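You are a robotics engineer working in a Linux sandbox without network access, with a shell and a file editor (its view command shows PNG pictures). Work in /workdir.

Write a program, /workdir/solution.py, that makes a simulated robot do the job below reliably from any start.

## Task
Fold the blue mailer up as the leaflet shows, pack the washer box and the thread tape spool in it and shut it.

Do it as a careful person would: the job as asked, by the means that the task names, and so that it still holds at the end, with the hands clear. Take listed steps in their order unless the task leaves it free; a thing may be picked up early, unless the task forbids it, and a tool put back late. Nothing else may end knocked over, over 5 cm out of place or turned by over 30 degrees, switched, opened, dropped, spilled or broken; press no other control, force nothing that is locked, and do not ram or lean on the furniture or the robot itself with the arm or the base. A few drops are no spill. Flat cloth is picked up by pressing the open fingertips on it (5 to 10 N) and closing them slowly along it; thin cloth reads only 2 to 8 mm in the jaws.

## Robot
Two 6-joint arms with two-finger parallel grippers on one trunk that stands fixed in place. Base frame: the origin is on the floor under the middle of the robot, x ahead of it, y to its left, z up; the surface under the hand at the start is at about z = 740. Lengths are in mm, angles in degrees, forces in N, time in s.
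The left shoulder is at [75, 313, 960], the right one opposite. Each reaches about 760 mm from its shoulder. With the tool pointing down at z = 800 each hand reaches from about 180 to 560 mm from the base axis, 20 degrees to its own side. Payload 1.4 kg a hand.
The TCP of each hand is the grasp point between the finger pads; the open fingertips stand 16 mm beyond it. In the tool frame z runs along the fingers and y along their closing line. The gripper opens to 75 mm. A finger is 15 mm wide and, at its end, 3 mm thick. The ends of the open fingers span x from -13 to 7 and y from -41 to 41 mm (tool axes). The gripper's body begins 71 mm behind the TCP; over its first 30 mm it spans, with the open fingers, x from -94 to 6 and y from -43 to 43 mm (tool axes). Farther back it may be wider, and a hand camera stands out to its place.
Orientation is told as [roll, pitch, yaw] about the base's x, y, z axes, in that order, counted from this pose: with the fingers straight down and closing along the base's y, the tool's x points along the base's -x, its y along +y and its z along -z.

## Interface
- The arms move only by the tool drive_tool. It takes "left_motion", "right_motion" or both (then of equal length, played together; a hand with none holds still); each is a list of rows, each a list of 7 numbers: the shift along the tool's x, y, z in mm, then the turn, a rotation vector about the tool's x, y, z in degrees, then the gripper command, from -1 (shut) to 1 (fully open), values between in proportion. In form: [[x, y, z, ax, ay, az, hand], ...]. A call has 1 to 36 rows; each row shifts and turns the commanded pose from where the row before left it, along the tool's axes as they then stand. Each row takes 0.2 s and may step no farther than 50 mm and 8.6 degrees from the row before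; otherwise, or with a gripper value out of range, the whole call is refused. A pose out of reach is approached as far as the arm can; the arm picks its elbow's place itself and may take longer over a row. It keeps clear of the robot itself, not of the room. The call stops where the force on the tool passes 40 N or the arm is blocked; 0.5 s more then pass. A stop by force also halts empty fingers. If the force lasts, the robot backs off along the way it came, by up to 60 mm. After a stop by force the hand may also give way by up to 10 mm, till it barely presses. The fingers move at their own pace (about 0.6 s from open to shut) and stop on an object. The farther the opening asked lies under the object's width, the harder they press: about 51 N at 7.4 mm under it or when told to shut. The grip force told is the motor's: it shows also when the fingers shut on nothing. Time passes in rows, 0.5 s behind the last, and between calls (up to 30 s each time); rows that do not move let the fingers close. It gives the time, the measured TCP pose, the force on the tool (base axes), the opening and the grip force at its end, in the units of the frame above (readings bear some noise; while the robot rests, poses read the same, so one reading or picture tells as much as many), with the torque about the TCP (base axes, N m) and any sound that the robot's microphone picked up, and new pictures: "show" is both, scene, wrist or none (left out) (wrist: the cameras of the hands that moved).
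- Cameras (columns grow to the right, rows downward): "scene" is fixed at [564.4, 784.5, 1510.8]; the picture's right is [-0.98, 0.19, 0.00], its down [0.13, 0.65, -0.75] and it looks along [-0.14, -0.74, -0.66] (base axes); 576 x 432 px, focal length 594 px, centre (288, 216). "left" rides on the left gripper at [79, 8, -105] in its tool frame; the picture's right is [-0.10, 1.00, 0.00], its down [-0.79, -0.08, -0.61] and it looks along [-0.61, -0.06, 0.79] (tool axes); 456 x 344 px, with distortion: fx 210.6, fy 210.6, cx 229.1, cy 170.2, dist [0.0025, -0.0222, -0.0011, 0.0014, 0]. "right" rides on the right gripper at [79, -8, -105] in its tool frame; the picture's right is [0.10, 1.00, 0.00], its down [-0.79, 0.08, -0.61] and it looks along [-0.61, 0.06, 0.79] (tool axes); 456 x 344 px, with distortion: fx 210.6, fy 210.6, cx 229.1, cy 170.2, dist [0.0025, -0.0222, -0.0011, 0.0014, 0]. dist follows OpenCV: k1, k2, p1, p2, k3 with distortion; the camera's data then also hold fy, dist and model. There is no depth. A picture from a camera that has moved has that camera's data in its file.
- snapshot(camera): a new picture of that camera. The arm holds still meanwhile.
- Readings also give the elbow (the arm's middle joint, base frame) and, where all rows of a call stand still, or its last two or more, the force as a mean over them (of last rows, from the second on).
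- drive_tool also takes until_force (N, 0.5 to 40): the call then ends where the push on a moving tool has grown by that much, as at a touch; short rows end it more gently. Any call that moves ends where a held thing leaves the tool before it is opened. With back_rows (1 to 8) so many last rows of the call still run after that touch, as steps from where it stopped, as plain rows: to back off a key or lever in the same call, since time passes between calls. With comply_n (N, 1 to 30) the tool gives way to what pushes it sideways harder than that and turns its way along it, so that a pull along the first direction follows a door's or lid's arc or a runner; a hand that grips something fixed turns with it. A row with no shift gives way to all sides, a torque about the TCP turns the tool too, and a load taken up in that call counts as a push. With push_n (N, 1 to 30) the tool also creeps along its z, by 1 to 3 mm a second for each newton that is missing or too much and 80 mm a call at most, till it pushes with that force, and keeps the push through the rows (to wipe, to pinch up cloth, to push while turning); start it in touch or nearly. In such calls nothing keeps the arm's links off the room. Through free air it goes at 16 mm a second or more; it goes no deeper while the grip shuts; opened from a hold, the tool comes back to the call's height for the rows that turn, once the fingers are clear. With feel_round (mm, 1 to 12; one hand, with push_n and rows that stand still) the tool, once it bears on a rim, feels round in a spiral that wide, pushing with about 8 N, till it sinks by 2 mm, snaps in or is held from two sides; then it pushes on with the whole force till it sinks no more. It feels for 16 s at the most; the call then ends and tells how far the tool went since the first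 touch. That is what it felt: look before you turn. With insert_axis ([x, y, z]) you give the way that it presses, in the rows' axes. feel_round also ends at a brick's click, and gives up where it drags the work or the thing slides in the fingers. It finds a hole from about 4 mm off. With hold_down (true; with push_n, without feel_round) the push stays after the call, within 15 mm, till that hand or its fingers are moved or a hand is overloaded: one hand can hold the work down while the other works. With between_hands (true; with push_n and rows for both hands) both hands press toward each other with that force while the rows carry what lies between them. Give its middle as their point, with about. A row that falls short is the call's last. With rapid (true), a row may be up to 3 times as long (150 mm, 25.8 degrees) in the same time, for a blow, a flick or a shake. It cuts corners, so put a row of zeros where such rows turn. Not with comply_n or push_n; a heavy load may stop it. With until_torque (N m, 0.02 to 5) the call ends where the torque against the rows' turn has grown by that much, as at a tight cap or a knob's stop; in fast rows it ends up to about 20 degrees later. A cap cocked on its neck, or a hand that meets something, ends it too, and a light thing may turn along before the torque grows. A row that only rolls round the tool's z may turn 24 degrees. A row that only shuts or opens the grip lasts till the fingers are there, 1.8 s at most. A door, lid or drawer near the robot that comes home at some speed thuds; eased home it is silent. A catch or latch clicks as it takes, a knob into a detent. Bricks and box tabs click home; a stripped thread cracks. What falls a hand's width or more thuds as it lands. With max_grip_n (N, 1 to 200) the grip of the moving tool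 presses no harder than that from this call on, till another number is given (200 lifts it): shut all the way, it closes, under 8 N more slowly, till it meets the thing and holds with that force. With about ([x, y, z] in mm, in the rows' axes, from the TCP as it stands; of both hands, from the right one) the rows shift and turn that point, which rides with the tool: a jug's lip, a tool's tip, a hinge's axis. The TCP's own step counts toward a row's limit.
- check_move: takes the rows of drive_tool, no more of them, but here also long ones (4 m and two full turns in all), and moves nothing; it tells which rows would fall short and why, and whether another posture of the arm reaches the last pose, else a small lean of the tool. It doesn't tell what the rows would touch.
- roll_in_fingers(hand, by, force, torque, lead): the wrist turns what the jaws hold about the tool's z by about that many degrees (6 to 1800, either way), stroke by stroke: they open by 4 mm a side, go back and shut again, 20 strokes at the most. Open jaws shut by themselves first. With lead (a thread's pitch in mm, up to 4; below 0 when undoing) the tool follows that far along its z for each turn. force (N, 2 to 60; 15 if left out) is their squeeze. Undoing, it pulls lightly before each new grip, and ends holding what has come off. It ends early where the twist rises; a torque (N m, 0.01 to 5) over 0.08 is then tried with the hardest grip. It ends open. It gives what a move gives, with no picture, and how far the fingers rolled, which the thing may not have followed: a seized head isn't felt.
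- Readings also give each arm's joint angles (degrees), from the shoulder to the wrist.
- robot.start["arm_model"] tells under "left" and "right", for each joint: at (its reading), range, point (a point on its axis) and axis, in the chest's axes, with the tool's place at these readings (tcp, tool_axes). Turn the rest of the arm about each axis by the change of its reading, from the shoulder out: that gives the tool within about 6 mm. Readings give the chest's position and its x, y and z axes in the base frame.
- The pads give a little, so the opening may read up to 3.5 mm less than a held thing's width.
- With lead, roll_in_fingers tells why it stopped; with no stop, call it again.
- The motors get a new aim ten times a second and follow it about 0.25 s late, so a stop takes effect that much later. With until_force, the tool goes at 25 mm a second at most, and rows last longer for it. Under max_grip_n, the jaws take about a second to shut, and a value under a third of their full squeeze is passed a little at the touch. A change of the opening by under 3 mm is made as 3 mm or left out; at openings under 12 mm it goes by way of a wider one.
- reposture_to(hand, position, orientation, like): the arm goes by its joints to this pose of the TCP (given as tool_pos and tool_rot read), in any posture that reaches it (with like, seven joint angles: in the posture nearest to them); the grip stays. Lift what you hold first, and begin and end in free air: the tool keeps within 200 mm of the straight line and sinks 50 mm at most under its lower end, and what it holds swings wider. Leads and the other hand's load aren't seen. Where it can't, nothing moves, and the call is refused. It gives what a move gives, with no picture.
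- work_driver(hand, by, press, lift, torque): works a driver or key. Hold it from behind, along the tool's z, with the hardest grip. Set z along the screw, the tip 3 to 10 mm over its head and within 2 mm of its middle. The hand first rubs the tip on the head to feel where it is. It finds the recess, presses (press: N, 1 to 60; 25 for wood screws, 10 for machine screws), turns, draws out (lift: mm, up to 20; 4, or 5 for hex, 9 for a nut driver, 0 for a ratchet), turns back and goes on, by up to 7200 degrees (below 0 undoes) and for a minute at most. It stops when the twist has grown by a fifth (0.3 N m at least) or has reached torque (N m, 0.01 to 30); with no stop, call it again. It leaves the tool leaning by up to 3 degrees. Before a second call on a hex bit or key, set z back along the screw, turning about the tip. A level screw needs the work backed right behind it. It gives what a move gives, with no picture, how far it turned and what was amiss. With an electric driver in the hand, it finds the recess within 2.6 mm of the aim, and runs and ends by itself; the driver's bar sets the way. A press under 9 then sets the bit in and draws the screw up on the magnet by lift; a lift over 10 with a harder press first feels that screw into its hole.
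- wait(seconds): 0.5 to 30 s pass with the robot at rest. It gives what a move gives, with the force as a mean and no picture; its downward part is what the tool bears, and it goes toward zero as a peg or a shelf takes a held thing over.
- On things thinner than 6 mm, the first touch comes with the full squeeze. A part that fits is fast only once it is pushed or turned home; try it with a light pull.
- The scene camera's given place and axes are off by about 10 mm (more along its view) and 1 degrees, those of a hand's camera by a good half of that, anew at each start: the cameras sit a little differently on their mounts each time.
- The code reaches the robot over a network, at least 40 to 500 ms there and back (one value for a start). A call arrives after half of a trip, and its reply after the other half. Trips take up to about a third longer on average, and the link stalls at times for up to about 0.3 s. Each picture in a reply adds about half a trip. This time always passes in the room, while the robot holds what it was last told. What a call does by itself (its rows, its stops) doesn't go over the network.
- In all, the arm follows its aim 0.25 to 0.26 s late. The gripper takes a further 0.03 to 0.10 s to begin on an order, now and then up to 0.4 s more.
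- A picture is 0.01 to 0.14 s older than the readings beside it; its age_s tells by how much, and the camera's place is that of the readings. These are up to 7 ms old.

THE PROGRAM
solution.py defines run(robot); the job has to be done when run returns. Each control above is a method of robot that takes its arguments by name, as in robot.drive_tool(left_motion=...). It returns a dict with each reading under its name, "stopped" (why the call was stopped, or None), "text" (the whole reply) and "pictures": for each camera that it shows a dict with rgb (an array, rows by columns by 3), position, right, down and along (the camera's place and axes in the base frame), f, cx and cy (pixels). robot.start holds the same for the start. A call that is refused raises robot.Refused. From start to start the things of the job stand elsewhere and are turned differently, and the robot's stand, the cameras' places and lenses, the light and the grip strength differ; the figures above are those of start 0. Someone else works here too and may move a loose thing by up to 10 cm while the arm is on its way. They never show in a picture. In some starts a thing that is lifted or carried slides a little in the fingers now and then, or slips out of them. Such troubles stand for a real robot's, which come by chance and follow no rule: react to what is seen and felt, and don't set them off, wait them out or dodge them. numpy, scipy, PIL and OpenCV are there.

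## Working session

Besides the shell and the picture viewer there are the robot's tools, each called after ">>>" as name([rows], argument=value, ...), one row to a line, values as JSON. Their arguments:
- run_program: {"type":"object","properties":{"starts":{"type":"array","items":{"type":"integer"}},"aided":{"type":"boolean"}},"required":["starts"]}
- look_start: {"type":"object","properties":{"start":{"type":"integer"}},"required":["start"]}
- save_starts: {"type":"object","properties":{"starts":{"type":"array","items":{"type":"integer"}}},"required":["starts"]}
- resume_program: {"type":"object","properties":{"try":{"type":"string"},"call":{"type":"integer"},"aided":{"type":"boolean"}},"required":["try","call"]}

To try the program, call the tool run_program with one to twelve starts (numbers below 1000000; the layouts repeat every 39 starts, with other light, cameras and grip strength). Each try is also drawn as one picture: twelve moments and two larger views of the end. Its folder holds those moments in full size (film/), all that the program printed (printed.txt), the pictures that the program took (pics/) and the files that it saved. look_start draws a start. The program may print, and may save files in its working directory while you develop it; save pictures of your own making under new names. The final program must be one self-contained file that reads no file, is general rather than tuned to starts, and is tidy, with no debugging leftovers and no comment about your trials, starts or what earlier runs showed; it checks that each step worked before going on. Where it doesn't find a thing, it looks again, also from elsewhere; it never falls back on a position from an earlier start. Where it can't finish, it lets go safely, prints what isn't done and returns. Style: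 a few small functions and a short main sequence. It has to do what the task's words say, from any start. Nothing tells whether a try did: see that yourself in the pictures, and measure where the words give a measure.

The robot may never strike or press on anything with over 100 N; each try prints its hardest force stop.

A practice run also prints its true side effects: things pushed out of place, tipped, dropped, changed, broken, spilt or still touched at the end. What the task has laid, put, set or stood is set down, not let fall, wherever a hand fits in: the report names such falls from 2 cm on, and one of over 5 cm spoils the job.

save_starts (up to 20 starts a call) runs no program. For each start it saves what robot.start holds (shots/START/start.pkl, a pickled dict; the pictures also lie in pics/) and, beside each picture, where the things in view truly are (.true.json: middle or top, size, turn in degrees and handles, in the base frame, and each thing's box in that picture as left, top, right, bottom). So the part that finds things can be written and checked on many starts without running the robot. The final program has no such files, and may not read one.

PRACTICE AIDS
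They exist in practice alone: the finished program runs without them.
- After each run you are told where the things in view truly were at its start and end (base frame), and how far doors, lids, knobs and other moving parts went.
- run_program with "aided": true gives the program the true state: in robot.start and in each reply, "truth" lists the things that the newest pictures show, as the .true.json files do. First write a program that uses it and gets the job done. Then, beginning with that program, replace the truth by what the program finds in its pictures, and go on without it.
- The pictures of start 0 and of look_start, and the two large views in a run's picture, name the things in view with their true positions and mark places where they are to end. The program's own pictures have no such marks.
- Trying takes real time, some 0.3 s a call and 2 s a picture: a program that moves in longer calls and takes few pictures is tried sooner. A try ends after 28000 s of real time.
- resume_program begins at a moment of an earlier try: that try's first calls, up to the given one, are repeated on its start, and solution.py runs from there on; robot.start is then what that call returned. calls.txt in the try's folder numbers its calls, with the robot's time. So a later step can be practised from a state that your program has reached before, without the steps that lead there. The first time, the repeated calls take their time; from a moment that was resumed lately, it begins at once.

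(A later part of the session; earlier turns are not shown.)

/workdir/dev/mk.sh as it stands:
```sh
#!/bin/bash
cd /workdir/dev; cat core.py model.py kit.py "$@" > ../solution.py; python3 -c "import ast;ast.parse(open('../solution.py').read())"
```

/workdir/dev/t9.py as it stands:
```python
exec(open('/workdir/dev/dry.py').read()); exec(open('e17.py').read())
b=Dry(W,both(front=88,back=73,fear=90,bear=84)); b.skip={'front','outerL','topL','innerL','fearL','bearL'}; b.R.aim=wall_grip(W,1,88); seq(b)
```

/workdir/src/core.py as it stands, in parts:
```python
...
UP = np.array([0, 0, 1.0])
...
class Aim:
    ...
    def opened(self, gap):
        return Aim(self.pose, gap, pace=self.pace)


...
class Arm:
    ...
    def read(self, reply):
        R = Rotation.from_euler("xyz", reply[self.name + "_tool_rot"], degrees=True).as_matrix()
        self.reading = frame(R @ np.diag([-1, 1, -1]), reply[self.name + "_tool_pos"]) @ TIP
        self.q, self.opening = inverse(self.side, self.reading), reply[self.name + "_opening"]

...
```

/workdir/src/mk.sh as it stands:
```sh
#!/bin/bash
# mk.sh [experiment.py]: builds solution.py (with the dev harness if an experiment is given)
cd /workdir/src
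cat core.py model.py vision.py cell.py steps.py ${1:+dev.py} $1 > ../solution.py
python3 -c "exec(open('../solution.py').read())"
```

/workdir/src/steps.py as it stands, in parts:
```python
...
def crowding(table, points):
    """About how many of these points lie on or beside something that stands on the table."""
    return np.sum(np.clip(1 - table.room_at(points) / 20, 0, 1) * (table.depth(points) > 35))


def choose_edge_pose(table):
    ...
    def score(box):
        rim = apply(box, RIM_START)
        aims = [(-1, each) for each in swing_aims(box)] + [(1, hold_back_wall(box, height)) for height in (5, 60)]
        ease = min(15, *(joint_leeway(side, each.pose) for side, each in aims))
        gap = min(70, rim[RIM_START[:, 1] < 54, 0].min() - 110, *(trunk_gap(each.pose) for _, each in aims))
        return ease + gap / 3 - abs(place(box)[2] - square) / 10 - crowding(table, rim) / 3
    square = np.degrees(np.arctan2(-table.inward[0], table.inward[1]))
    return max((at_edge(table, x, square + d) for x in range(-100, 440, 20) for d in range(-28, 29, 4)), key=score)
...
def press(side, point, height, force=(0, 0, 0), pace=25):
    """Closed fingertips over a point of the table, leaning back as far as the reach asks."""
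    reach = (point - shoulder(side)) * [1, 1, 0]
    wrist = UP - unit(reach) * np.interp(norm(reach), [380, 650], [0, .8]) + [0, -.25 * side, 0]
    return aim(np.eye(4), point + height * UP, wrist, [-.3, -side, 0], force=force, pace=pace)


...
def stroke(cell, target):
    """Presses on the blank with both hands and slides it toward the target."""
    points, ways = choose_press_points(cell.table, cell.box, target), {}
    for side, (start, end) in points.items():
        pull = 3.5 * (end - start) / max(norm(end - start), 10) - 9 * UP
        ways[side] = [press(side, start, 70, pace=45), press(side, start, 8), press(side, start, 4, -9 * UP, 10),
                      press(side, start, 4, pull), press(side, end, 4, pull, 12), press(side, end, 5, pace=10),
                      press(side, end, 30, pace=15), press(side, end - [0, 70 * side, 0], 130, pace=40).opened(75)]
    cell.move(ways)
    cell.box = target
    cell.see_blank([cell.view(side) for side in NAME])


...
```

```bash
cd /workdir/src; cat vision.py cell.py
```

```text
# ---------------------------------------------------------------- vision

def shrunk(image, factor):
    return cv2.resize(image, None, fx=1 / factor, fy=1 / factor, interpolation=cv2.INTER_AREA)


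def grown(mask, by):
    disc = cv2.getStructuringElement(cv2.MORPH_ELLIPSE, (2 * by + 1, 2 * by + 1))
    return cv2.dilate(np.uint8(mask), disc) > 0


def regrown(mask, *amounts):
    """The mask grown, or shrunk where an amount is below zero, by each amount in turn."""
    for by in amounts:
        mask = grown(mask, by) if by > 0 else ~grown(~mask, -by)
    return mask


class View:
    """A hand's picture, rid of distortion."""

    def __init__(self, arm, other, picture):
        self.arm, self.gap, self.other = arm, arm.opening, copy(other)
        self.q = inverse(arm.side, camera_frame(picture) @ inv(arm.told_mount))
        self.K = np.array([[picture["f"], 0, picture["cx"]], [0, picture["fy"], picture["cy"]], [0, 0, 1]])
        self.rgb = cv2.undistort(picture["rgb"], self.K, np.array(picture["dist"]))

    @cached_property
    def known(self):
        """The pixels that neither a hand nor the dark robot covers."""
        to_camera = inv(self.pose()) @ self.other.pose()
        hands = [apply(inv(self.arm.mount), part) for part in finger_parts(self.gap) + HAND[:1]]
        hands += [apply(to_camera, part) for part in finger_parts(self.other.opening) + HAND]
        dark = (self.rgb.max(2) < 60) & (self.tint(2, 0) < self.arm.cast - .25) & (self.tint(1, 0) < .2)
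        hidden = (self.paint(hands) > 0) | (cv2.blur(np.float32(dark), (5, 5)) > .7) | ~self.rgb.any(2)
        return np.float32(~grown(hidden, 4))

    @cached_property
    def blue(self):
        return self.matte(self.tint(2, 0) > self.arm.cast - .18)

    def tint(self, a, b):
        """By what share one colour channel outweighs another."""
        rgb = cv2.GaussianBlur(np.float32(self.rgb), (0, 0), .6)
        return (rgb[..., a] - rgb[..., b]) / (rgb[..., a] + rgb[..., b] + 6)

    def matte(self, mask):
        """The mask with soft edges, where the colour is a mixture of the colours on either side."""
        def around(core):
            core = np.float32(core)[..., None]
            return cv2.GaussianBlur(rgb * core, (0, 0), 1.5) / (cv2.GaussianBlur(core, (0, 0), 1.5)[..., None] + 1e-9)
        rgb = np.float32(self.rgb)
        inner, outer = around(mask), around(~grown(mask, 1) | ~mask & regrown(mask, 1, -2))
        share = ((rgb - outer) * (inner - outer)).sum(2) / (((inner - outer) ** 2).sum(2) + 1)
        return np.float32(np.where(grown(mask, 2) & grown(~mask, 1), np.clip(share, 0, 1), mask))

    def pose(self):
        return self.arm.pose(self.q) @ frame(turn(self.arm.errors[12:], 1)) @ self.arm.mount

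    def pixels(self, points, zoom=1):
        """Where points in the camera's frame show."""
        rays = points[..., :2] / np.maximum(points[..., 2:], 8)
        return (rays * self.K.diagonal()[:2] + self.K[:2, 2] + .5) * zoom - .5

    def canvas(self, zoom):
        return np.zeros(np.int32(np.array(self.rgb.shape[:2]) * zoom), np.uint8)

    def paint(self, solids, zoom=1):
        """The silhouette of convex sets of points in the camera's frame."""
        image = self.canvas(zoom)
        for solid in solids:
            if solid[:, 2].max() > 8:
                cv2.fillPoly(image, [cv2.convexHull(np.int32(self.pixels(solid, zoom) * 16))], 255, shift=4)
        return image

    def paint_mailer(self, frames, zoom=1):
        """Where panels, placed in the camera's frame, would show blue: on their faces, but not on cut edges."""
        own = frames[RIM_PANEL]
        corners = RIM_CORNERS @ own[:, :3, :3].transpose(0, 2, 1) + own[:, None, :3, 3]
        pixels, image = np.int32(self.pixels(corners, zoom) * 16), self.canvas(zoom)
        middles, back = corners.mean(1), inv(frames)
        ahead, facing = middles[:, 2] > 8, np.einsum("nij,nj,ni->n", own[:, :3, :3], RIM_NORMAL, middles) < 0
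        for index in set(RIM_PANEL[ahead]):
            cv2.fillPoly(image, [pixels[RIM_PANEL == index, 3 if back[index, 2, 3] > THICK / 2 else 0]], 255, shift=4)
        cuts = np.flatnonzero(RIM_IS_CUT & ahead & facing)
        rays, eye = middles[cuts] @ back[:, :3, :3].transpose(0, 2, 1), back[:, None, :3, 3]
        reach, panels = (THICK / 2 - eye[..., 2]) / (rays[..., 2] + 1e-9), np.arange(len(frames))[:, None]
        hides = (reach > 0) & (reach < .99) & (panel_at(eye + reach[..., None] * rays) == panels + 1)
        cv2.fillPoly(image, pixels[cuts[~(hides & (panels != RIM_PANEL[cuts])).any(0)]], 0, shift=4)
        return image

    def point_at(self, pixel, height):
        """The point at this height over the table that shows at this pixel."""
        camera = self.pose()
        ray = camera[:3, :3] @ inv(self.K) @ [*pixel, 1]
        return camera[:3, 3] + ray * (TABLE + height - camera[2, 3]) / min(ray[2], -.01)

    def from_above(self, image, height=0):
        """An image of this view as it maps onto the table's grid."""
        points = apply(inv(self.pose()), GRID + height * UP)
        mapped = cv2.remap(np.float32(image), np.float32(self.pixels(points)), None, cv2.INTER_LINEAR)
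        return mapped * (points[..., 2] > 8)


def align(scenes, spread, step, blurs):
    """The parameters, expected within spread of zero, with which painted images match seen ones best, and the
    information that the images give on them. A scene is a seen image, where it is known, a function that paints
    it and the parameters that this takes. A step moves the painted edges by about a pixel."""
    v, prior = np.zeros(len(spread)), np.diag(np.power(spread, -2.))
    for blur in blurs:
        information, pull = np.zeros_like(prior), -prior @ v
        for seen, known, paint, used in scenes:
            def painted(change=0):
                return shrunk(paint((v + change)[used], 4 / blur), 4) * weight / 255

            def soft(image):
                return cv2.GaussianBlur(image, (0, 0), 1).ravel()
            weight = shrunk(known, blur)
            miss = soft(shrunk(seen * known, blur) - painted())
            J = np.array([soft(painted(h) - painted(-h)) / h.sum() / 2 for h in np.diag(step)[used] * blur / 2])
            weighted = J * .5 * min(blur, 3) ** 3 / (1 + (miss / .35) ** 2) ** 2
            information[np.ix_(used, used)] += weighted @ J.T
            pull[used] += weighted @ miss
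        v = v + np.linalg.solve(information + prior, pull)
    return v, information


def find_mount(views):
    """Where the camera truly sits on the hand, from the open fingers, which are dark in all these views."""
    view, light = views[0], np.float32(np.max([v.rgb.max(2) for v in views], 0))
    parts, mount = finger_parts(view.gap)[:-2], view.arm.mount
    around, within = (f(cv2.blur(light, (2, 2)), np.ones((7, 7))) for f in (cv2.dilate, cv2.erode))
    dark = np.where(around - within > 60, np.clip((around - light) / (around - within + 1), 0, 1), light < 110)
    known = grown(view.paint([apply(inv(mount), part) for part in parts[:-4]]), 22)
    known[int(len(known) * .62):] = False

    def paint(v, zoom):
        return view.paint([apply(inv(mount @ twist(v)), part) for part in parts], zoom)
    v, _ = align([(np.float32(dark), np.float32(known), paint, range(6))], [5, 5, 5, .5, .5, .5],
                 [.7, .7, 1.5, .3, .3, .8], (8, 8, 8, 4, 4, 2, 2, 1, 1, 1))
    return mount @ twist(v)


def search_mailer(views, pose, likely, creases):
    """The mailer's rough pose, the rough angles of these creases and their mismatch, by ever smaller trials.
    It takes a clearly better match to bring a crease far from its likely angle."""
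    scenes, angles = [(view, inv(view.pose()), shrunk(view.blue, 2), shrunk(view.known, 2)) for view in views], likely

    def mismatch(pose, angles):
        frames, doubt = pose @ panel_frames(angles), sum(min(abs(angles[c] - likely[c]) / 130, .3) for c in creases)
        return (1 + doubt) * np.mean([(known * (seen - view.paint_mailer(to_camera @ frames, .5) / 255) ** 2).sum()
                                      for view, to_camera, seen, known in scenes])
    moves = np.vstack([np.zeros(3), np.eye(3), -np.eye(3)])
    for step in [40] * 5 + [20] * 5 + [10] * 4 + [5] * 3:
        poses = [pose @ twist(step * np.array([x, y, 0, 0, 0, yaw / 3])) for x, y, yaw in moves]
        pose = min(poses, key=lambda each: mismatch(each, angles) + step * (each is not poses[0]))
    for step, crease in product((40, 20, 10), creases):
        tries = [{**angles, crease: np.clip(angles[crease] + d * step, 0, 135)} for d in (0, -2, -1, 1, 2)]
        angles = min(tries, key=lambda each: mismatch(pose, each))
    return pose, angles, mismatch(pose, angles)


def agreement(view, painted, seen):
    """The share of the painted and the nearby seen pixels that coincide."""
    painted = painted > 127
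    both, either = seen * painted, np.maximum(seen, painted) * grown(painted, 10)
    return (view.known * both).sum() / ((view.known * either).sum() + 20)


def fit_mailer(views, pose, angles, doubts):
    """The mailer's pose on the table and its crease angles, of which those in doubts may be off by so much."""
    n = 3 + len(doubts)

    def state(v):
        return pose @ twist([*v[:2], 0, 0, 0, v[2]]), {**angles, **{c: angles[c] + d for c, d in zip(doubts, v[3:])}}

    def scene(index, view):
        def paint(v, zoom):
            placed, bent = state(v)
            return view.paint_mailer(twist(v[n:]) @ to_camera @ placed @ panel_frames(bent), zoom)
        to_camera = inv(view.pose())
        return view.blue, view.known, paint, np.r_[:n, n + 6 * index:n + 6 * index + 6]
    v, _ = align([scene(*each) for each in enumerate(views)],
                 [30, 30, 12, *doubts.values()] + [1, 1, 1, .25, .25, .25] * len(views),
                 [1.5, 1.5, .7] + [2] * len(doubts) + [1.5, 1.5, 3, .3, .3, .7] * len(views), (8, 8, 8, 4, 4, 2, 2, 1))
    return state(v)


def sight(view, pose):
    """The view, the flat blank's frame as the camera sees it, and the weight of that."""
    seen, frames = inv(view.pose()) @ pose, panel_frames({})
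    scene = view.blue, view.known, lambda v, zoom: view.paint_mailer(seen @ twist(v) @ frames, zoom), range(6)
    v, information = align([scene], [20, 20, 10, 2.5, 2.5, 4], [1.2, 1.2, 1.5, .6, .6, .5],
                           (8, 8, 8, 8, 4, 4, 2, 2, 1, 1))
    doubt = 1.5 * inv(information + 1e-4 * np.eye(6)) + np.diag([1, 1, 1, .2, .2, .2]) ** 2
    return view, seen @ twist(v), np.linalg.cholesky(inv(doubt)).T


ERROR_SPREAD = np.array([.4, 1, 1, 2, .8, 2.5, 3, 3, 3, .3, .7, .2, .3, .3, .3])      # joints, stand, camera's turn


def calibrate(arms, groups, poses):
    """Sets the arms' errors so that the sights of each group agree on where the blank lay, and gives these poses."""
    def misses(v):
        arms[1].errors, arms[-1].errors = v[:15], v[15:30]
        return np.ravel([weight @ untwist(inv(view.pose() @ seen) @ flat(*lay))
                         for group, lay in zip(groups, v[30:].reshape(-1, 3)) for view, seen, weight in group])
    v = np.concatenate([arms[1].errors, arms[-1].errors, *map(place, poses)])
    prior, miss = np.diag([*ERROR_SPREAD ** -2] * 2 + [1e-6] * (len(v) - 30)), misses(v)
    J = np.array([misses(v + h) - miss for h in np.eye(len(v)) / 10]) * 10
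    for usual in (3000, 300, 100, 30, 20, 20, 20):
        weighted = J / np.repeat(1 + ((miss.reshape(-1, 6) ** 2).sum(1) / usual) ** 2, 6)
        v = v - np.linalg.solve(weighted @ J.T + prior, weighted @ miss + prior @ v)
        miss = misses(v)
    return [flat(*lay) for lay in v[30:].reshape(-1, 3)]


# ---------------------------------------------------------------- the table, as a grid of cells

CELL = 4
GRID = np.dstack([*np.mgrid[60:860:CELL, -640:760:CELL], np.full((200, 350), TABLE)])


def mosaic(views, images, height=0):
    """The mean of these views' images on the table's grid, and where any of them knows the table."""
    weights = [v.from_above(v.known, height) / norm(GRID - v.pose()[:3, 3], axis=2) ** 4 for v in views]
    total = sum(weights)
    return sum(w * v.from_above(i, height) for w, v, i in zip(weights, views, images)) / (total + 1e-20), total > 0


def footprint(pose):
    """The cells that the flat blank covers at this pose."""
    return panel_at(apply(inv(pose), GRID)) > 0


def find_blank(views):
    """The rough pose of the flat blank, by its outline in the views' blue, or None."""
    blue, known = mosaic(views, [v.blue for v in views])
    around = np.dstack([*np.mgrid[-280:281:CELL, -280:281:CELL], np.zeros((141, 141))])
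    best = (0, None)
    for yaw in range(-180, 180, 4):
        shape = np.float32(panel_at(around @ turn(UP, yaw)) > 0)
        score = cv2.filter2D(np.float32((2 * blue - 1) * known), -1, shape / shape.sum(), borderType=0)
        best = max(best, (score.max(), flat(*GRID.reshape(-1, 3)[score.argmax(), :2], yaw)), key=lambda b: b[0])
    return best[1] if best[0] > .35 else None


def wood(view, ring):
    """How much each pixel looks like the table's top in this ring of cells, which is yellower than the floor."""
    _, green, blue = cv2.split(cv2.blur(np.float32(view.rgb), (3, 3)))
    yellow, tint = green - blue, view.tint(1, 2)
    seen = ring & (view.from_above(view.known) > .9) & (view.from_above(yellow) > 15)
    if seen.sum() < 400:
        return None
    level, hue = (np.percentile(view.from_above(image)[seen], 65) for image in (yellow, tint))
    return np.clip(yellow / level * 2.5 - 1.1, 0, 1) * (tint < hue + .08)


class Table:
    """The table's near edge, and how far each cell lies from any edge or large thing."""

    def __init__(self, views, blank):
        under = grown(footprint(blank), 3)
        tops = {view: top for view in views if (top := wood(view, grown(under, 25) & ~under)) is not None}
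        bare, yellow = mosaic(tops, tops.values())[0] > .4, mosaic(views, [view.tint(1, 2) for view in views])[0]
        cloth = regrown(yellow > np.median(yellow[bare]) + .06, 4, -13, 11)
        free = regrown(under | bare, -2, 13, -11) & ~cloth
        self.room = CELL * cv2.distanceTransform(np.uint8(free), cv2.DIST_L2, 5)
        for _ in range(2):
            top, known = mosaic(tops, tops.values())
            used = known & ~under & (norm(GRID - blank[:3, 3], axis=2) < 520)
            self.inward, self.edge = max(self.edges(GRID[used], top[used]), key=lambda edge: edge[0])[1:]
            tops = {view: top for view, top in tops.items() if self.depth(view.pose()[:3, 3]) > 0} or tops

    @staticmethod
    def edges(points, top):
        """For each direction, the sharpest step from no table to table along it."""
        for heading in range(-80, 81):
            inward = np.array([cos(heading), sin(heading), 0])
            bins = np.int32(np.clip(points @ inward / CELL, 0, 150))
            sums, counts = (np.convolve(np.bincount(bins, w, 151), np.ones(5), "valid") for w in (top, None))
            steps = (sums[5:] / (counts[5:] + 60) + (counts[:-5] - sums[:-5]) / (counts[:-5] + 60))[10:120]
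            yield steps.max(), inward, (steps.argmax() + 15) * CELL

    def depth(self, points):
        """How far points lie within the near edge."""
        return np.asarray(points) @ self.inward - self.edge

    def room_at(self, points):
        cells = np.round((np.asarray(points)[..., :2] - GRID[0, 0, :2]) / CELL)
        return self.room[tuple(np.int32(np.clip(cells, 0, np.array(self.room.shape) - 1)).T)]


# ---------------------------------------------------------------- the goods

class Good:
    """A thing to pack: its outline and height, the width at which it is gripped, by how much at least
    its hue differs from the mailer's, and which pixels of a view have its colour."""

    def __init__(self, name, outline, height, width, hue, shows):
        self.name, self.height, self.width, self.hue, self.shows = name, height, width, hue, shows
        self.solid, self.round = np.array([(x, y, z) for x, y in outline for z in (0, height)]), len(outline) > 9


GOODS = (Good("thread tape spool", [(26 * cos(a), 26 * sin(a)) for a in range(0, 360, 15)], 16, 52, .05,
              lambda view: (view.blue > .5) & (view.tint(2, 1) > .08)),
         Good("washer box", list(product((-32.5, 0, 32.5), (-22.5, 0, 22.5))), 18, 45, -.15,
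              lambda view: (view.tint(1, 0) > .08) & (view.tint(1, 2) > 0)))


def fit_good(view, good, point, unknown):
    """How well the good's outline fits what stands out from the wood near this point, and its pose then."""
    def paint(pose, zoom=1):
        return view.paint([apply(inv(view.pose()) @ pose, good.solid)], zoom)
    pose, warmth = flat(*point[:2], 0), view.tint(0, 2)
    cool = (warmth < np.percentile(warmth[grown(paint(pose), 25) & ~unknown], 75) - .11) & ~unknown
    seen = view.matte(cool | regrown(cool * view.known, 6, -6))
    turns = [frame(turn(UP, yaw)) for yaw in range(0, 180, 180 if good.round else 15)]
    shifts = [frame(p=[x, y, 0]) for x, y in product((0, -7, 7), repeat=2)]
    for moves in (shifts, turns) * 2:
        pose = max((pose @ move for move in moves), key=lambda each: agreement(view, paint(each), seen))
    scene = seen, view.known * ~unknown, lambda v, zoom: paint(pose @ twist([*v[:3], 0, 0, v[3]]), zoom), range(4)
    v, _ = align([scene], [15, 15, 2, .1 if good.round else 15], [1.5, 1.5, 1.5, 3], (4, 4, 4, 2, 2, 2, 1, 1))
    pose = pose @ twist([*v[:3], 0, 0, v[3]])
    return agreement(view, paint(pose), seen), pose


def find_good(views, good, table, frames):
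    """The good's pose on the table, beside the mailer whose panels lie at these frames, or None."""
    blobs = []
    for view in views:
        mailer = grown(view.paint_mailer(inv(view.pose()) @ frames), 5)
        coloured = grown(good.shows(view) * view.known * ~mailer, 2)
        _, _, stats, middles = cv2.connectedComponentsWithStats(np.uint8(coloured))
        for area, middle in zip(stats[1:, 4], middles[1:]):
            point = view.point_at(middle, good.height - 4)
            if 500 < area * (norm(point - view.pose()[:3, 3]) / view.K[0, 0]) ** 2 < 9000 and table.room_at(point) > 8:
                blobs.append((area, view, point, mailer))
    for _, view, point, mailer in sorted(blobs, key=lambda blob: -blob[0])[:8]:
        fit, pose = fit_good(view, good, point, mailer)
        if fit > .72:
            return flat(*place(pose))
    return None


def find_inside(views, good, box):
    """Where in the open box the good lies, in the box's frame, or None."""
    points, shares = apply(inv(box), GRID), []
    for view in views:
        hue = view.tint(2, 1)
        odd = (hue - np.median(hue[view.blue * view.known > .9])) / good.hue > 1
        within = view.from_above(odd, good.height + THICK) * (abs(points[..., :2]) < [70, 46]).all(2)
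        shares.append(cv2.blur(within, (11, 11)))
    share = np.max(shares, 0)
    return points.reshape(-1, 3)[share.argmax()] if share.max() > .5 else None


# ---------------------------------------------------------------- the robot at work

class Trouble(Exception):
    """A step has gone wrong."""


def check(condition, otherwise):
    if not condition:
        raise Trouble(otherwise)


def sided(box, side):
    """The mailer's frame, mirrored so that x points to this side."""
    return box @ np.diag([side, 1, 1, 1])


def home(box, side):
    """Where a hand waits beside the mailer, and sees all of it."""
    return aim(sided(box, side), [190, -50, 150], [.62, -.2, .75], [0, -1, 0], 75, pace=40)


class Cell:
    """The robot, and what it knows of the table and the things on it."""

    def __init__(self, robot):
        self.robot, self.arms = robot, {side: Arm(side, robot.start) for side in NAME}
        self.angles, self.goods, self.sights, self.lays = dict.fromkeys(PANELS, 0), {}, [], []
        self.clicked, self.tries, self.free_half = False, 0, 1
        self.box = self.table = self.bench = self.edge_pose = self.turning = self.holder = self.grip = self.held = None

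    def listen(self, reply):
        self.clicked |= "click" in str(reply.get("heard"))
        return reply

    def take_in(self, reply):
        self.listen(reply)
        for arm in self.arms.values():
            arm.read(reply)
        if self.holder:
            self.box = flat(*place(self.arms[self.holder].pose() @ self.grip))

    def play(self, legs, options):
        """Drives the arms along legs, each an aim for either or both. Gives those left over if a call ends early."""
        rows, owners, held = {side: [] for side in legs[0]}, [], {side: arm.aim for side, arm in self.arms.items()}
        for index, leg in enumerate(legs):
            owners += [index] * max(self.arms[side].count(each) for side, each in leg.items())
            for side, each in leg.items():
                rows[side] += self.arms[side].rows(each, owners.count(index))
        for first in range(0, len(owners), 36):
            motions = {NAME[side] + "_motion": each[first:first + 36] for side, each in rows.items()}
            reply = self.robot.drive_tool(**motions, **options)
            self.take_in(reply)
            stop, row = reply["stopped"], re.search(r"(?:stopped in|the arm can:) row (\d+)", reply["text"])
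            if stop or row:
                legs = legs[owners[first + (int(row[1]) - 1 if row else 0)]:]
                legs = [{**held, **leg} for leg in legs] if stop else legs
                for side, each in legs[0].items():
                    self.arms[side].restart(each.gap)
                check(not stop or "left the tool" in stop, stop)
                near = all(norm(self.arms[side].pose() - each.pose) < 15 for side, each in legs[0].items())
                return legs[1:] if near and not stop else legs
        return []

    def move(self, ways, **options):
        """Takes the hands through their lists of aims, in step with each other."""
        count = max(map(len, ways.values()))
        legs = [{side: way[min(i, len(way) - 1)] for side, way in ways.items()} for i in range(count)]
        for _ in range(7):
            legs, options = self.play(legs, options), {}
            if not legs:
                return
        raise Trouble("a hand can't get to its place")

    def go(self, side, *aims, **options):
        self.move({side: aims}, **options)

    def rest(self, ways):
        """Takes the hands along these ways to their waiting places."""
        self.move({side: [*way, home(self.bench, side)] for side, way in ways.items()})
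        for side in ways:
            self.arms[side].restart(75, self.arms[side].lead)

    def wait(self, seconds):
        self.take_in(self.robot.wait(seconds=seconds))

    def hold(self, side):
        """From now on the mailer goes with this hand, or with none."""
        self.holder = side
        if side:
            self.grip, self.held = inv(self.arms[side].pose()) @ self.box, self.arms[side].aim

    def work(self, *aims):
        """Moves the free hand while the holding one bears up against its push."""
        def braced(each):
            point, level = each.pose[:3, 3], each.load[:3] * [1, 1, 0]
            _, back, up = apply(inv(self.box), point)
            lever = self.box[:3, 1] * (back - HALF_DEPTH) * (up > 80)
            torque = np.cross(point - self.held.pose[:3, 3], level) + np.cross(lever, each.load[:3] - level)
            return Aim(self.held.pose, self.held.gap, self.held.load - np.r_[level, torque], each.pace)
        self.move({-self.holder: aims, self.holder: [braced(each) for each in aims]})

    def view(self, side):
        time.sleep(.3)      # a picture is older than its readings, so the arm has to have come to rest
        reply = self.listen(self.robot.snapshot(camera=NAME[side]))
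        return View(self.arms[side], self.arms[-side], reply["pictures"][NAME[side]])

    def tour(self, F, stations):
        """Both hands' views from these stations, each a point and the directions of wrist and camera."""
        views = []
        for station in stations:
            self.move({side: [aim(F @ np.diag([side, 1, 1, 1]), *station, 75, pace=45)] for side in NAME})
            views += [self.view(side) for side in NAME]
        return views

    def see_blank(self, views):
        """Finds the flat blank in these views, and learns the arms' errors from all that has been seen of it."""
        pose = search_mailer(views, self.box, {}, ())[0]
        self.sights.append([sight(view, pose) for view in views])
        self.lays = calibrate(self.arms, self.sights, self.lays + [pose])
        self.box, self.table = self.lays[-1], Table([view for view, *_ in self.sights[0]], self.lays[0])

    def look(self, *guesses):
        """Finds the mailer and its angles with the free hands' cameras, given likely angles of the worked creases."""
        views, worked = [self.view(side) for side in NAME if side != self.holder], guesses[0] if guesses else {}
        found = [search_mailer(views, self.box, {**self.angles, **guess}, worked) for guess in guesses or [{}]]
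        pose, angles, _ = min(found, key=lambda each: each[2])
        doubts = {crease: 3 for crease in PANELS if crease != "floor"} | dict.fromkeys(worked, 15)
        self.box, self.angles = fit_mailer(views, pose, angles, doubts)
        self.hold(self.holder)
        return views
```

```bash
cd /workdir/src; python3 - <<'E'
s=open('steps.py').read()
old='''        ways[side] = [press(side, start, 70, pace=45), press(side, start, 8), press(side, start, 4, -9 * UP, 10),
                      press(side, start, 4, pull), press(side, end, 4, pull, 12), press(side, end, 5, pace=10),
                      press(side, end, 30, pace=15), press(side, end - [0, 70 * side, 0], 130, pace=40).opened(75)]
'''
new='''        ways[side] = [press(side, start, 70, pace=45), press(side, start, 22), press(side, start, 7, pace=6),
                      press(side, start, 4, -9 * UP, 10), press(side, start, 4, pull), press(side, end, 4, pull, 12),
                      press(side, end, 5, pace=10), press(side, end, 30, pace=15),
                      press(side, end - [0, 70 * side, 0], 130, pace=40).opened(75)]
'''
assert old in s
s=s.replace(old,new)
old='''- crowding(table, rim) / 3
    square'''
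assert old in s
s=s.replace(old,'''- crowding(table, rim)
    square''')
open('steps.py','w').write(s)
E
cat t54.py; cat t9.py | head -60
```

```text
exec(open('tv.py').read())
seen=set()
for d in sorted(glob.glob('/workdir/runs/08[023]_*'))[::-1][int(sys.argv[1])::2]:
    lay=int(d.split('start')[1])%39
    D=load(glob.glob(d+'/st_*_clearS.pkl')[0]); c=D['cell']; table=c.table; t=next((T for f in sorted(glob.glob(d+'/st_*.pkl'))[::3]+glob.glob(d+'/st_*_end.pkl') if (T:=load(f)['true'].get('yellow dish towel'))),None)
    if t is None: continue
    off=place(c.box)[:2]-D['true']['blue mailer']['centre'][:2]
    hull=cv2.convexHull(np.float32(np.array(t['corners']+t['own_corners'])[:,:2]+off))
    def dist(box): return -max(cv2.pointPolygonTest(hull,tuple(map(float,p[:2])),True) for p in apply(box,RIM_START))
    if dist(c.edge_pose)>25: continue
    square = np.degrees(np.arctan2(-table.inward[0], table.inward[1])); R=[]
    for x in range(-100,440,20):
        for dd in range(-28,29,4):
            box=at_edge(table,x,square+dd); rim = apply(box, RIM_START)
            aims = [(-1, each) for each in swing_aims(box)] + [(1, hold_back_wall(box, height)) for height in (5, 60)]
            ease = min(15, *(joint_leeway(side, each.pose) for side, each in aims))
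            gap = min(70, rim[RIM_START[:, 1] < 54, 0].min() - 110, *(trunk_gap(each.pose) for _, each in aims))
            R.append((x,dd,ease,gap,crowding(table,rim),table.room_at(rim)[table.depth(rim)>35].min(),box))
    print(d[-12:],lay,'edge %.0f'%table.edge,'towel',t['centre'])
    for w in (1/3,1,3):
        r=max(R,key=lambda r:r[2]+r[3]/3-abs(r[1])/10-r[4]*w); print('    w%.1f x%d d%d ease %.1f gap %.0f crowd %.1f room %.0f'%(w,*r[:6]),'true %.0f'%dist(r[6]),place(r[6]))
exec(open('dry.py').read())
E4={named(s,w+' ear'):88 for s in NAME for w in ('front','back')}
for y in (0,-76):
    print('=====',y)
    c=Stub(y,dict(front=82,back=42)); c.box=c.bench@frame(turn(UP,-10)); crease_back(c); c.show(7)
    for side in (1,-1):
      for wall in (1,-1):
        c=Stub(y,dict(front=86,back=74)); fold_ear(c,side,wall); c.show(7)
    for side in (-1,1):
        A=dict(front=86,back=74,**E4); c=Stub(y,A); fold_side(c,side); c.show(7)
        A.update({named(side,k):v for k,v in zip(('outer','top','inner'),(52,48,63))}); c=Stub(y,A); c.holder=-side; c.held=c.arms[-side].aim; fold_side(c,side); c.out=c.out[:6]; print('sprung'); sweep(c,A,near=12,tip=4,lee=7,skip=['outer'])
    c=Stub(y,dict(FOLDED)); fold_first_wing(c); fold_flap(c); fold_second_wing(c); c.angles['flap']=62
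    tighten_wedge=lambda *c:0; shut(c); c.show(7)
```

```bash
cd /workdir/src; python3 t9.py | tail -8; ./mk.sh; awk 'length>120' ../solution.py | wc -l; wc -l ../solution.py; grep -n "print\|open(\|pickle\|truth" ../solution.py
```

```text
   let_go:281 l [-62.  50. 113.] [ 18.  53.  96.   3.  23. 118.] 0
sprung
   begin_roll:439 r [151. -32.  81.] [-19.  24. 160. -50.  31.  35.] lee -6 
   begin_roll:439 r [99.  0. 60.]  tip:Rt=1 fing:Rt=5
   begin_roll:439 r [83.  0. 61.]  tip:Rt=0 tip:Ri=0 fing:Rt=0 fing:Ri=0
   begin_roll:439 r [67.  0. 58.]  tip:Ri=0 fing:Rt=1 fing:Ri=0 tip:Rfe=2
   begin_roll:439 r [67.  0. 52.]  tip:Ri=0 tip:Rfe=2 fing:Ri=0
   tuck_flap:811 r [ -0. -31.  69.] [ 56.  23. 138. -19. 124. -44.] 7
0
1718 ../solution.py
570:def footprint(pose):
602:        under = grown(footprint(blank), 3)
1716:            print(f"Gave up {name}: {mishap}. Not done: {', '.join(name for name, *_ in STEPS[index:])}.")
1718:    print("The mailer is folded, packed and shut.")
```

>>> run_program(starts=[279,280,281,282,283,284,285,286,287,288,289,290], aided=false)

```text
start 279: the program ran to its end; ended at 716 s after 247 calls; force stops 0; side effects: none; picture: runs/084_start279/film.png
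truly, at the start (base frame, mm): blue mailer middle [299.0, -219.0, 741.0], turned -46.0 degrees; washer box middle [492.0, 168.0, 749.0], turned 30.0 degrees; blue mailer inside top [302.0, -216.0, 743.0], turned -46.0 degrees; thread tape spool middle [506.0, 47.0, 748.0], turned 63.0 degrees; blue mailer back wall middle [359.0, -162.0, 741.0], turned to -0.0 degrees (shut 90.0, open 0.0); blue mailer right outer wall middle [380.0, -304.0, 741.0], turned to -0.0 degrees (shut 90.0, open 0.0); blue mailer right back ear middle [433.0, -241.0, 741.0], turned to 0.0 degrees (shut 90.0, open 0.0); blue mailer front wall middle [239.0, -277.0, 741.0], turned to 0.0 degrees (shut 90.0, open 0.0); blue mailer right wall top middle [403.0, -327.0, 741.0], turned to 0.0 degrees (shut 90.0, open 0.0); blue mailer left outer wall middle [217.0, -135.0, 741.0], turned to -0.0 degrees (shut 90.0, open 0.0); blue mailer left back ear middle [282.0, -84.0, 741.0], turned to 0.0 degrees (shut 90.0, open 0.0); blue mailer right front ear middle [315.0, -354.0, 741.0], turned to -0.0 degrees (shut 90.0, open 0.0); blue mailer lid middle [417.0, -105.0, 741.0], turned to -0.0 degrees (shut 90.0, open 0.0); blue mailer right lid wing middle [486.0, -176.0, 741.0], turned to 0.0 degrees (shut 90.0, open 0.0); blue mailer right inner wall middle [425.0, -350.0, 741.0], turned to 0.0 degrees (shut 90.0, open 0.0); blue mailer left front ear middle [165.0, -198.0, 741.0], turned to -0.0 degrees (shut 90.0, open 0.0)
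truly, at the end (base frame, mm): blue mailer right wall top middle [389.0, -73.0, 799.0], turned to 92.9 degrees (shut 90.0, open 0.0); blue mailer left wall top middle [391.0, 98.0, 799.0], turned to 92.6 degrees (shut 90.0, open 0.0); blue mailer right outer wall middle [389.0, -76.0, 771.0], turned to 89.5 degrees (shut 90.0, open 0.0); blue mailer left outer wall middle [391.0, 101.0, 771.0], turned to 89.5 degrees (shut 90.0, open 0.0); blue mailer right inner wall middle [389.0, -69.0, 771.0], turned to 86.4 degrees (shut 90.0, open 0.0); blue mailer right lid wing middle [390.0, -63.0, 776.0], turned to 94.6 degrees (shut 90.0, open 0.0); blue mailer left inner wall middle [391.0, 94.0, 771.0], turned to 86.7 degrees (shut 90.0, open 0.0); blue mailer left lid wing middle [391.0, 89.0, 776.0], turned to 93.0 degrees (shut 90.0, open 0.0); blue mailer lid middle [390.0, 13.0, 797.0], turned to 91.3 degrees (shut 90.0, open 0.0); blue mailer front wall middle [335.0, 13.0, 770.0], turned to 89.2 degrees (shut 90.0, open 0.0); blue mailer back wall middle [443.0, 12.0, 771.0], turned to 91.3 degrees (shut 90.0, open 0.0); leaflet middle [621.0, -348.0, 873.0], turned -120.0 degrees; yellow dish towel middle [727.0, -8.0, 769.0], its own corners [[770.0, -126.0, 746.0], [733.0, -24.0, 741.0], [706.0, 81.0, 741.0], [792.0, 14.0, 741.0]], 16% lying open
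truly, parts that move: blue mailer back wall turns from 90 (shut) to 0 (open) degrees: -0 at the start, -0 to 137.4 on the way, 91.3 at the end; blue mailer right outer wall turns from 90 (shut) to 0 (open) degrees: -0 at the start, -0.3 to 90.4 on the way, 89.5 at the end; blue mailer right back ear turns from 90 (shut) to 0 (open) degrees: 0 at the start, -3.6 to 150 on the way, 89.5 at the end; blue mailer front wall turns from 90 (shut) to 0 (open) degrees: 0 at the start, 0 to 137.3 on the way, 89.2 at the end; blue mailer right wall top turns from 90 (shut) to 0 (open) degrees: 0 at the start, 0 to 99.3 on the way, 92.9 at the end; blue mailer left outer wall turns from 90 (shut) to 0 (open) degrees: -0 at the start, -0 to 90.5 on the way, 89.5 at the end; blue mailer left back ear turns from 90 (shut) to 0 (open) degrees: 0 at the start, -1.2 to 152.9 on the way, 89.5 at the end; blue mailer right front ear turns from 90 (shut) to 0 (open) degrees: -0 at the start, -3.5 to 152.9 on the way, 89.5 at the end
The mailer is folded, packed and shut.

start 280: the program ran to its end; ended at 717 s after 222 calls; force stops 0; side effects: none; picture: runs/084_start280/film.png
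truly, at the start (base frame, mm): blue mailer middle [354.0, -116.0, 741.0], turned -115.0 degrees; washer box middle [561.0, 156.0, 749.0], turned 29.0 degrees; blue mailer inside top [357.0, -118.0, 743.0], turned -115.0 degrees; thread tape spool middle [671.0, 116.0, 748.0], turned 45.0 degrees; blue mailer right front ear middle [234.0, -180.0, 741.0], turned to -0.0 degrees (shut 90.0, open 0.0); blue mailer right outer wall middle [304.0, -223.0, 741.0], turned to -0.0 degrees (shut 90.0, open 0.0); blue mailer front wall middle [279.0, -81.0, 741.0], turned to 0.0 degrees (shut 90.0, open 0.0); blue mailer right wall top middle [290.0, -252.0, 741.0], turned to 0.0 degrees (shut 90.0, open 0.0); blue mailer right inner wall middle [277.0, -281.0, 741.0], turned to 0.0 degrees (shut 90.0, open 0.0); blue mailer right back ear middle [382.0, -249.0, 741.0], turned to 0.0 degrees (shut 90.0, open 0.0); blue mailer back wall middle [429.0, -151.0, 741.0], turned to -0.0 degrees (shut 90.0, open 0.0); blue mailer left front ear middle [326.0, 17.0, 741.0], turned to -0.0 degrees (shut 90.0, open 0.0); blue mailer left outer wall middle [404.0, -10.0, 741.0], turned to -0.0 degrees (shut 90.0, open 0.0); blue mailer right lid wing middle [462.0, -275.0, 741.0], turned to 0.0 degrees (shut 90.0, open 0.0); blue mailer lid middle [503.0, -186.0, 741.0], turned to -0.0 degrees (shut 90.0, open 0.0); blue mailer left back ear middle [474.0, -52.0, 741.0], turned to 0.0 degrees (shut 90.0, open 0.0)
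truly, at the end (base frame, mm): blue mailer left wall top middle [400.0, 82.0, 799.0], turned to 92.6 degrees (shut 90.0, open 0.0); blue mailer right wall top middle [390.0, -88.0, 799.0], turned to 93.0 degrees (shut 90.0, open 0.0); blue mailer left outer wall middle [400.0, 86.0, 771.0], turned to 89.5 degrees (shut 90.0, open 0.0); blue mailer right outer wall middle [390.0, -91.0, 771.0], turned to 89.5 degrees (shut 90.0, open 0.0); blue mailer left inner wall middle [400.0, 79.0, 771.0], turned to 86.7 degrees (shut 90.0, open 0.0); blue mailer left lid wing middle [400.0, 73.0, 776.0], turned to 93.7 degrees (shut 90.0, open 0.0); blue mailer right inner wall middle [390.0, -84.0, 771.0], turned to 86.3 degrees (shut 90.0, open 0.0); blue mailer right lid wing middle [391.0, -78.0, 776.0], turned to 93.7 degrees (shut 90.0, open 0.0); blue mailer lid middle [395.0, -3.0, 797.0], turned to 91.3 degrees (shut 90.0, open 0.0); blue mailer front wall middle [341.0, 1.0, 770.0], turned to 89.2 degrees (shut 90.0, open 0.0); blue mailer back wall middle [448.0, -6.0, 771.0], turned to 91.2 degrees (shut 90.0, open 0.0); leaflet middle [742.0, -364.0, 873.0], turned -147.0 degrees
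truly, parts that move: blue mailer right front ear turns from 90 (shut) to 0 (open) degrees: -0 at the start, -4.4 to 152 on the way, 89.5 at the end; blue mailer right outer wall turns from 90 (shut) to 0 (open) degrees: -0 at the start, -0 to 90.4 on the way, 89.5 at the end; blue mailer front wall turns from 90 (shut) to 0 (open) degrees: 0 at the start, 0 to 137.9 on the way, 89.2 at the end; blue mailer right wall top turns from 90 (shut) to 0 (open) degrees: 0 at the start, -0.2 to 99.1 on the way, 93 at the end; blue mailer right inner wall turns from 90 (shut) to 0 (open) degrees: 0 at the start, 0 to 101 on the way, 86.3 at the end; blue mailer right back ear turns from 90 (shut) to 0 (open) degrees: 0 at the start, -3.6 to 152.6 on the way, 89.5 at the end; blue mailer back wall turns from 90 (shut) to 0 (open) degrees: -0 at the start, -0 to 137.4 on the way, 91.2 at the end; blue mailer left front ear turns from 90 (shut) to 0 (open) degrees: -0 at the start, -4.4 to 146.1 on the way, 89.5 at the end
The mailer is folded, packed and shut.

start 281: the program ran to its end; ended at 783 s after 241 calls; force stops 0; side effects: none; picture: runs/084_start281/film.png
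truly, at the start (base frame, mm): blue mailer middle [454.0, -163.0, 741.0], turned 119.0 degrees; washer box middle [559.0, 99.0, 749.0], turned -47.0 degrees; blue mailer inside top [451.0, -165.0, 743.0], turned 119.0 degrees; thread tape spool middle [618.0, -4.0, 748.0], turned 59.0 degrees; blue mailer back wall middle [382.0, -203.0, 741.0], turned to -0.0 degrees (shut 90.0, open 0.0); blue mailer right back ear middle [330.0, -108.0, 741.0], turned to 0.0 degrees (shut 90.0, open 0.0); blue mailer lid middle [311.0, -243.0, 741.0], turned to -0.0 degrees (shut 90.0, open 0.0); blue mailer right lid wing middle [262.0, -158.0, 741.0], turned to 0.0 degrees (shut 90.0, open 0.0); blue mailer right outer wall middle [397.0, -60.0, 741.0], turned to -0.0 degrees (shut 90.0, open 0.0); blue mailer right wall top middle [381.0, -32.0, 741.0], turned to 0.0 degrees (shut 90.0, open 0.0); blue mailer left back ear middle [437.0, -297.0, 741.0], turned to 0.0 degrees (shut 90.0, open 0.0); blue mailer tuck flap middle [244.0, -282.0, 741.0], turned to -0.0 degrees (shut 90.0, open 0.0); blue mailer left lid wing middle [359.0, -329.0, 741.0], turned to 0.0 degrees (shut 90.0, open 0.0); blue mailer right inner wall middle [365.0, -4.0, 741.0], turned to 0.0 degrees (shut 90.0, open 0.0); blue mailer front wall middle [526.0, -122.0, 741.0], turned to 0.0 degrees (shut 90.0, open 0.0); blue mailer left outer wall middle [512.0, -265.0, 741.0], turned to -0.0 degrees (shut 90.0, open 0.0)
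truly, at the end (base frame, mm): blue mailer left wall top middle [403.0, 77.0, 799.0], turned to 93.0 degrees (shut 90.0, open 0.0); blue mailer right wall top middle [391.0, -93.0, 799.0], turned to 93.0 degrees (shut 90.0, open 0.0); blue mailer left outer wall middle [404.0, 80.0, 771.0], turned to 89.5 degrees (shut 90.0, open 0.0); blue mailer left inner wall middle [403.0, 73.0, 771.0], turned to 86.3 degrees (shut 90.0, open 0.0); blue mailer left lid wing middle [404.0, 68.0, 776.0], turned to 93.5 degrees (shut 90.0, open 0.0); blue mailer right outer wall middle [390.0, -96.0, 771.0], turned to 89.5 degrees (shut 90.0, open 0.0); blue mailer right inner wall middle [391.0, -89.0, 771.0], turned to 86.3 degrees (shut 90.0, open 0.0); blue mailer right lid wing middle [392.0, -82.0, 776.0], turned to 96.8 degrees (shut 90.0, open 0.0); blue mailer lid middle [397.0, -8.0, 797.0], turned to 91.4 degrees (shut 90.0, open 0.0); blue mailer front wall middle [343.0, -4.0, 770.0], turned to 89.3 degrees (shut 90.0, open 0.0); blue mailer back wall middle [450.0, -12.0, 771.0], turned to 91.1 degrees (shut 90.0, open 0.0); leaflet middle [730.0, -452.0, 873.0], turned -134.0 degrees
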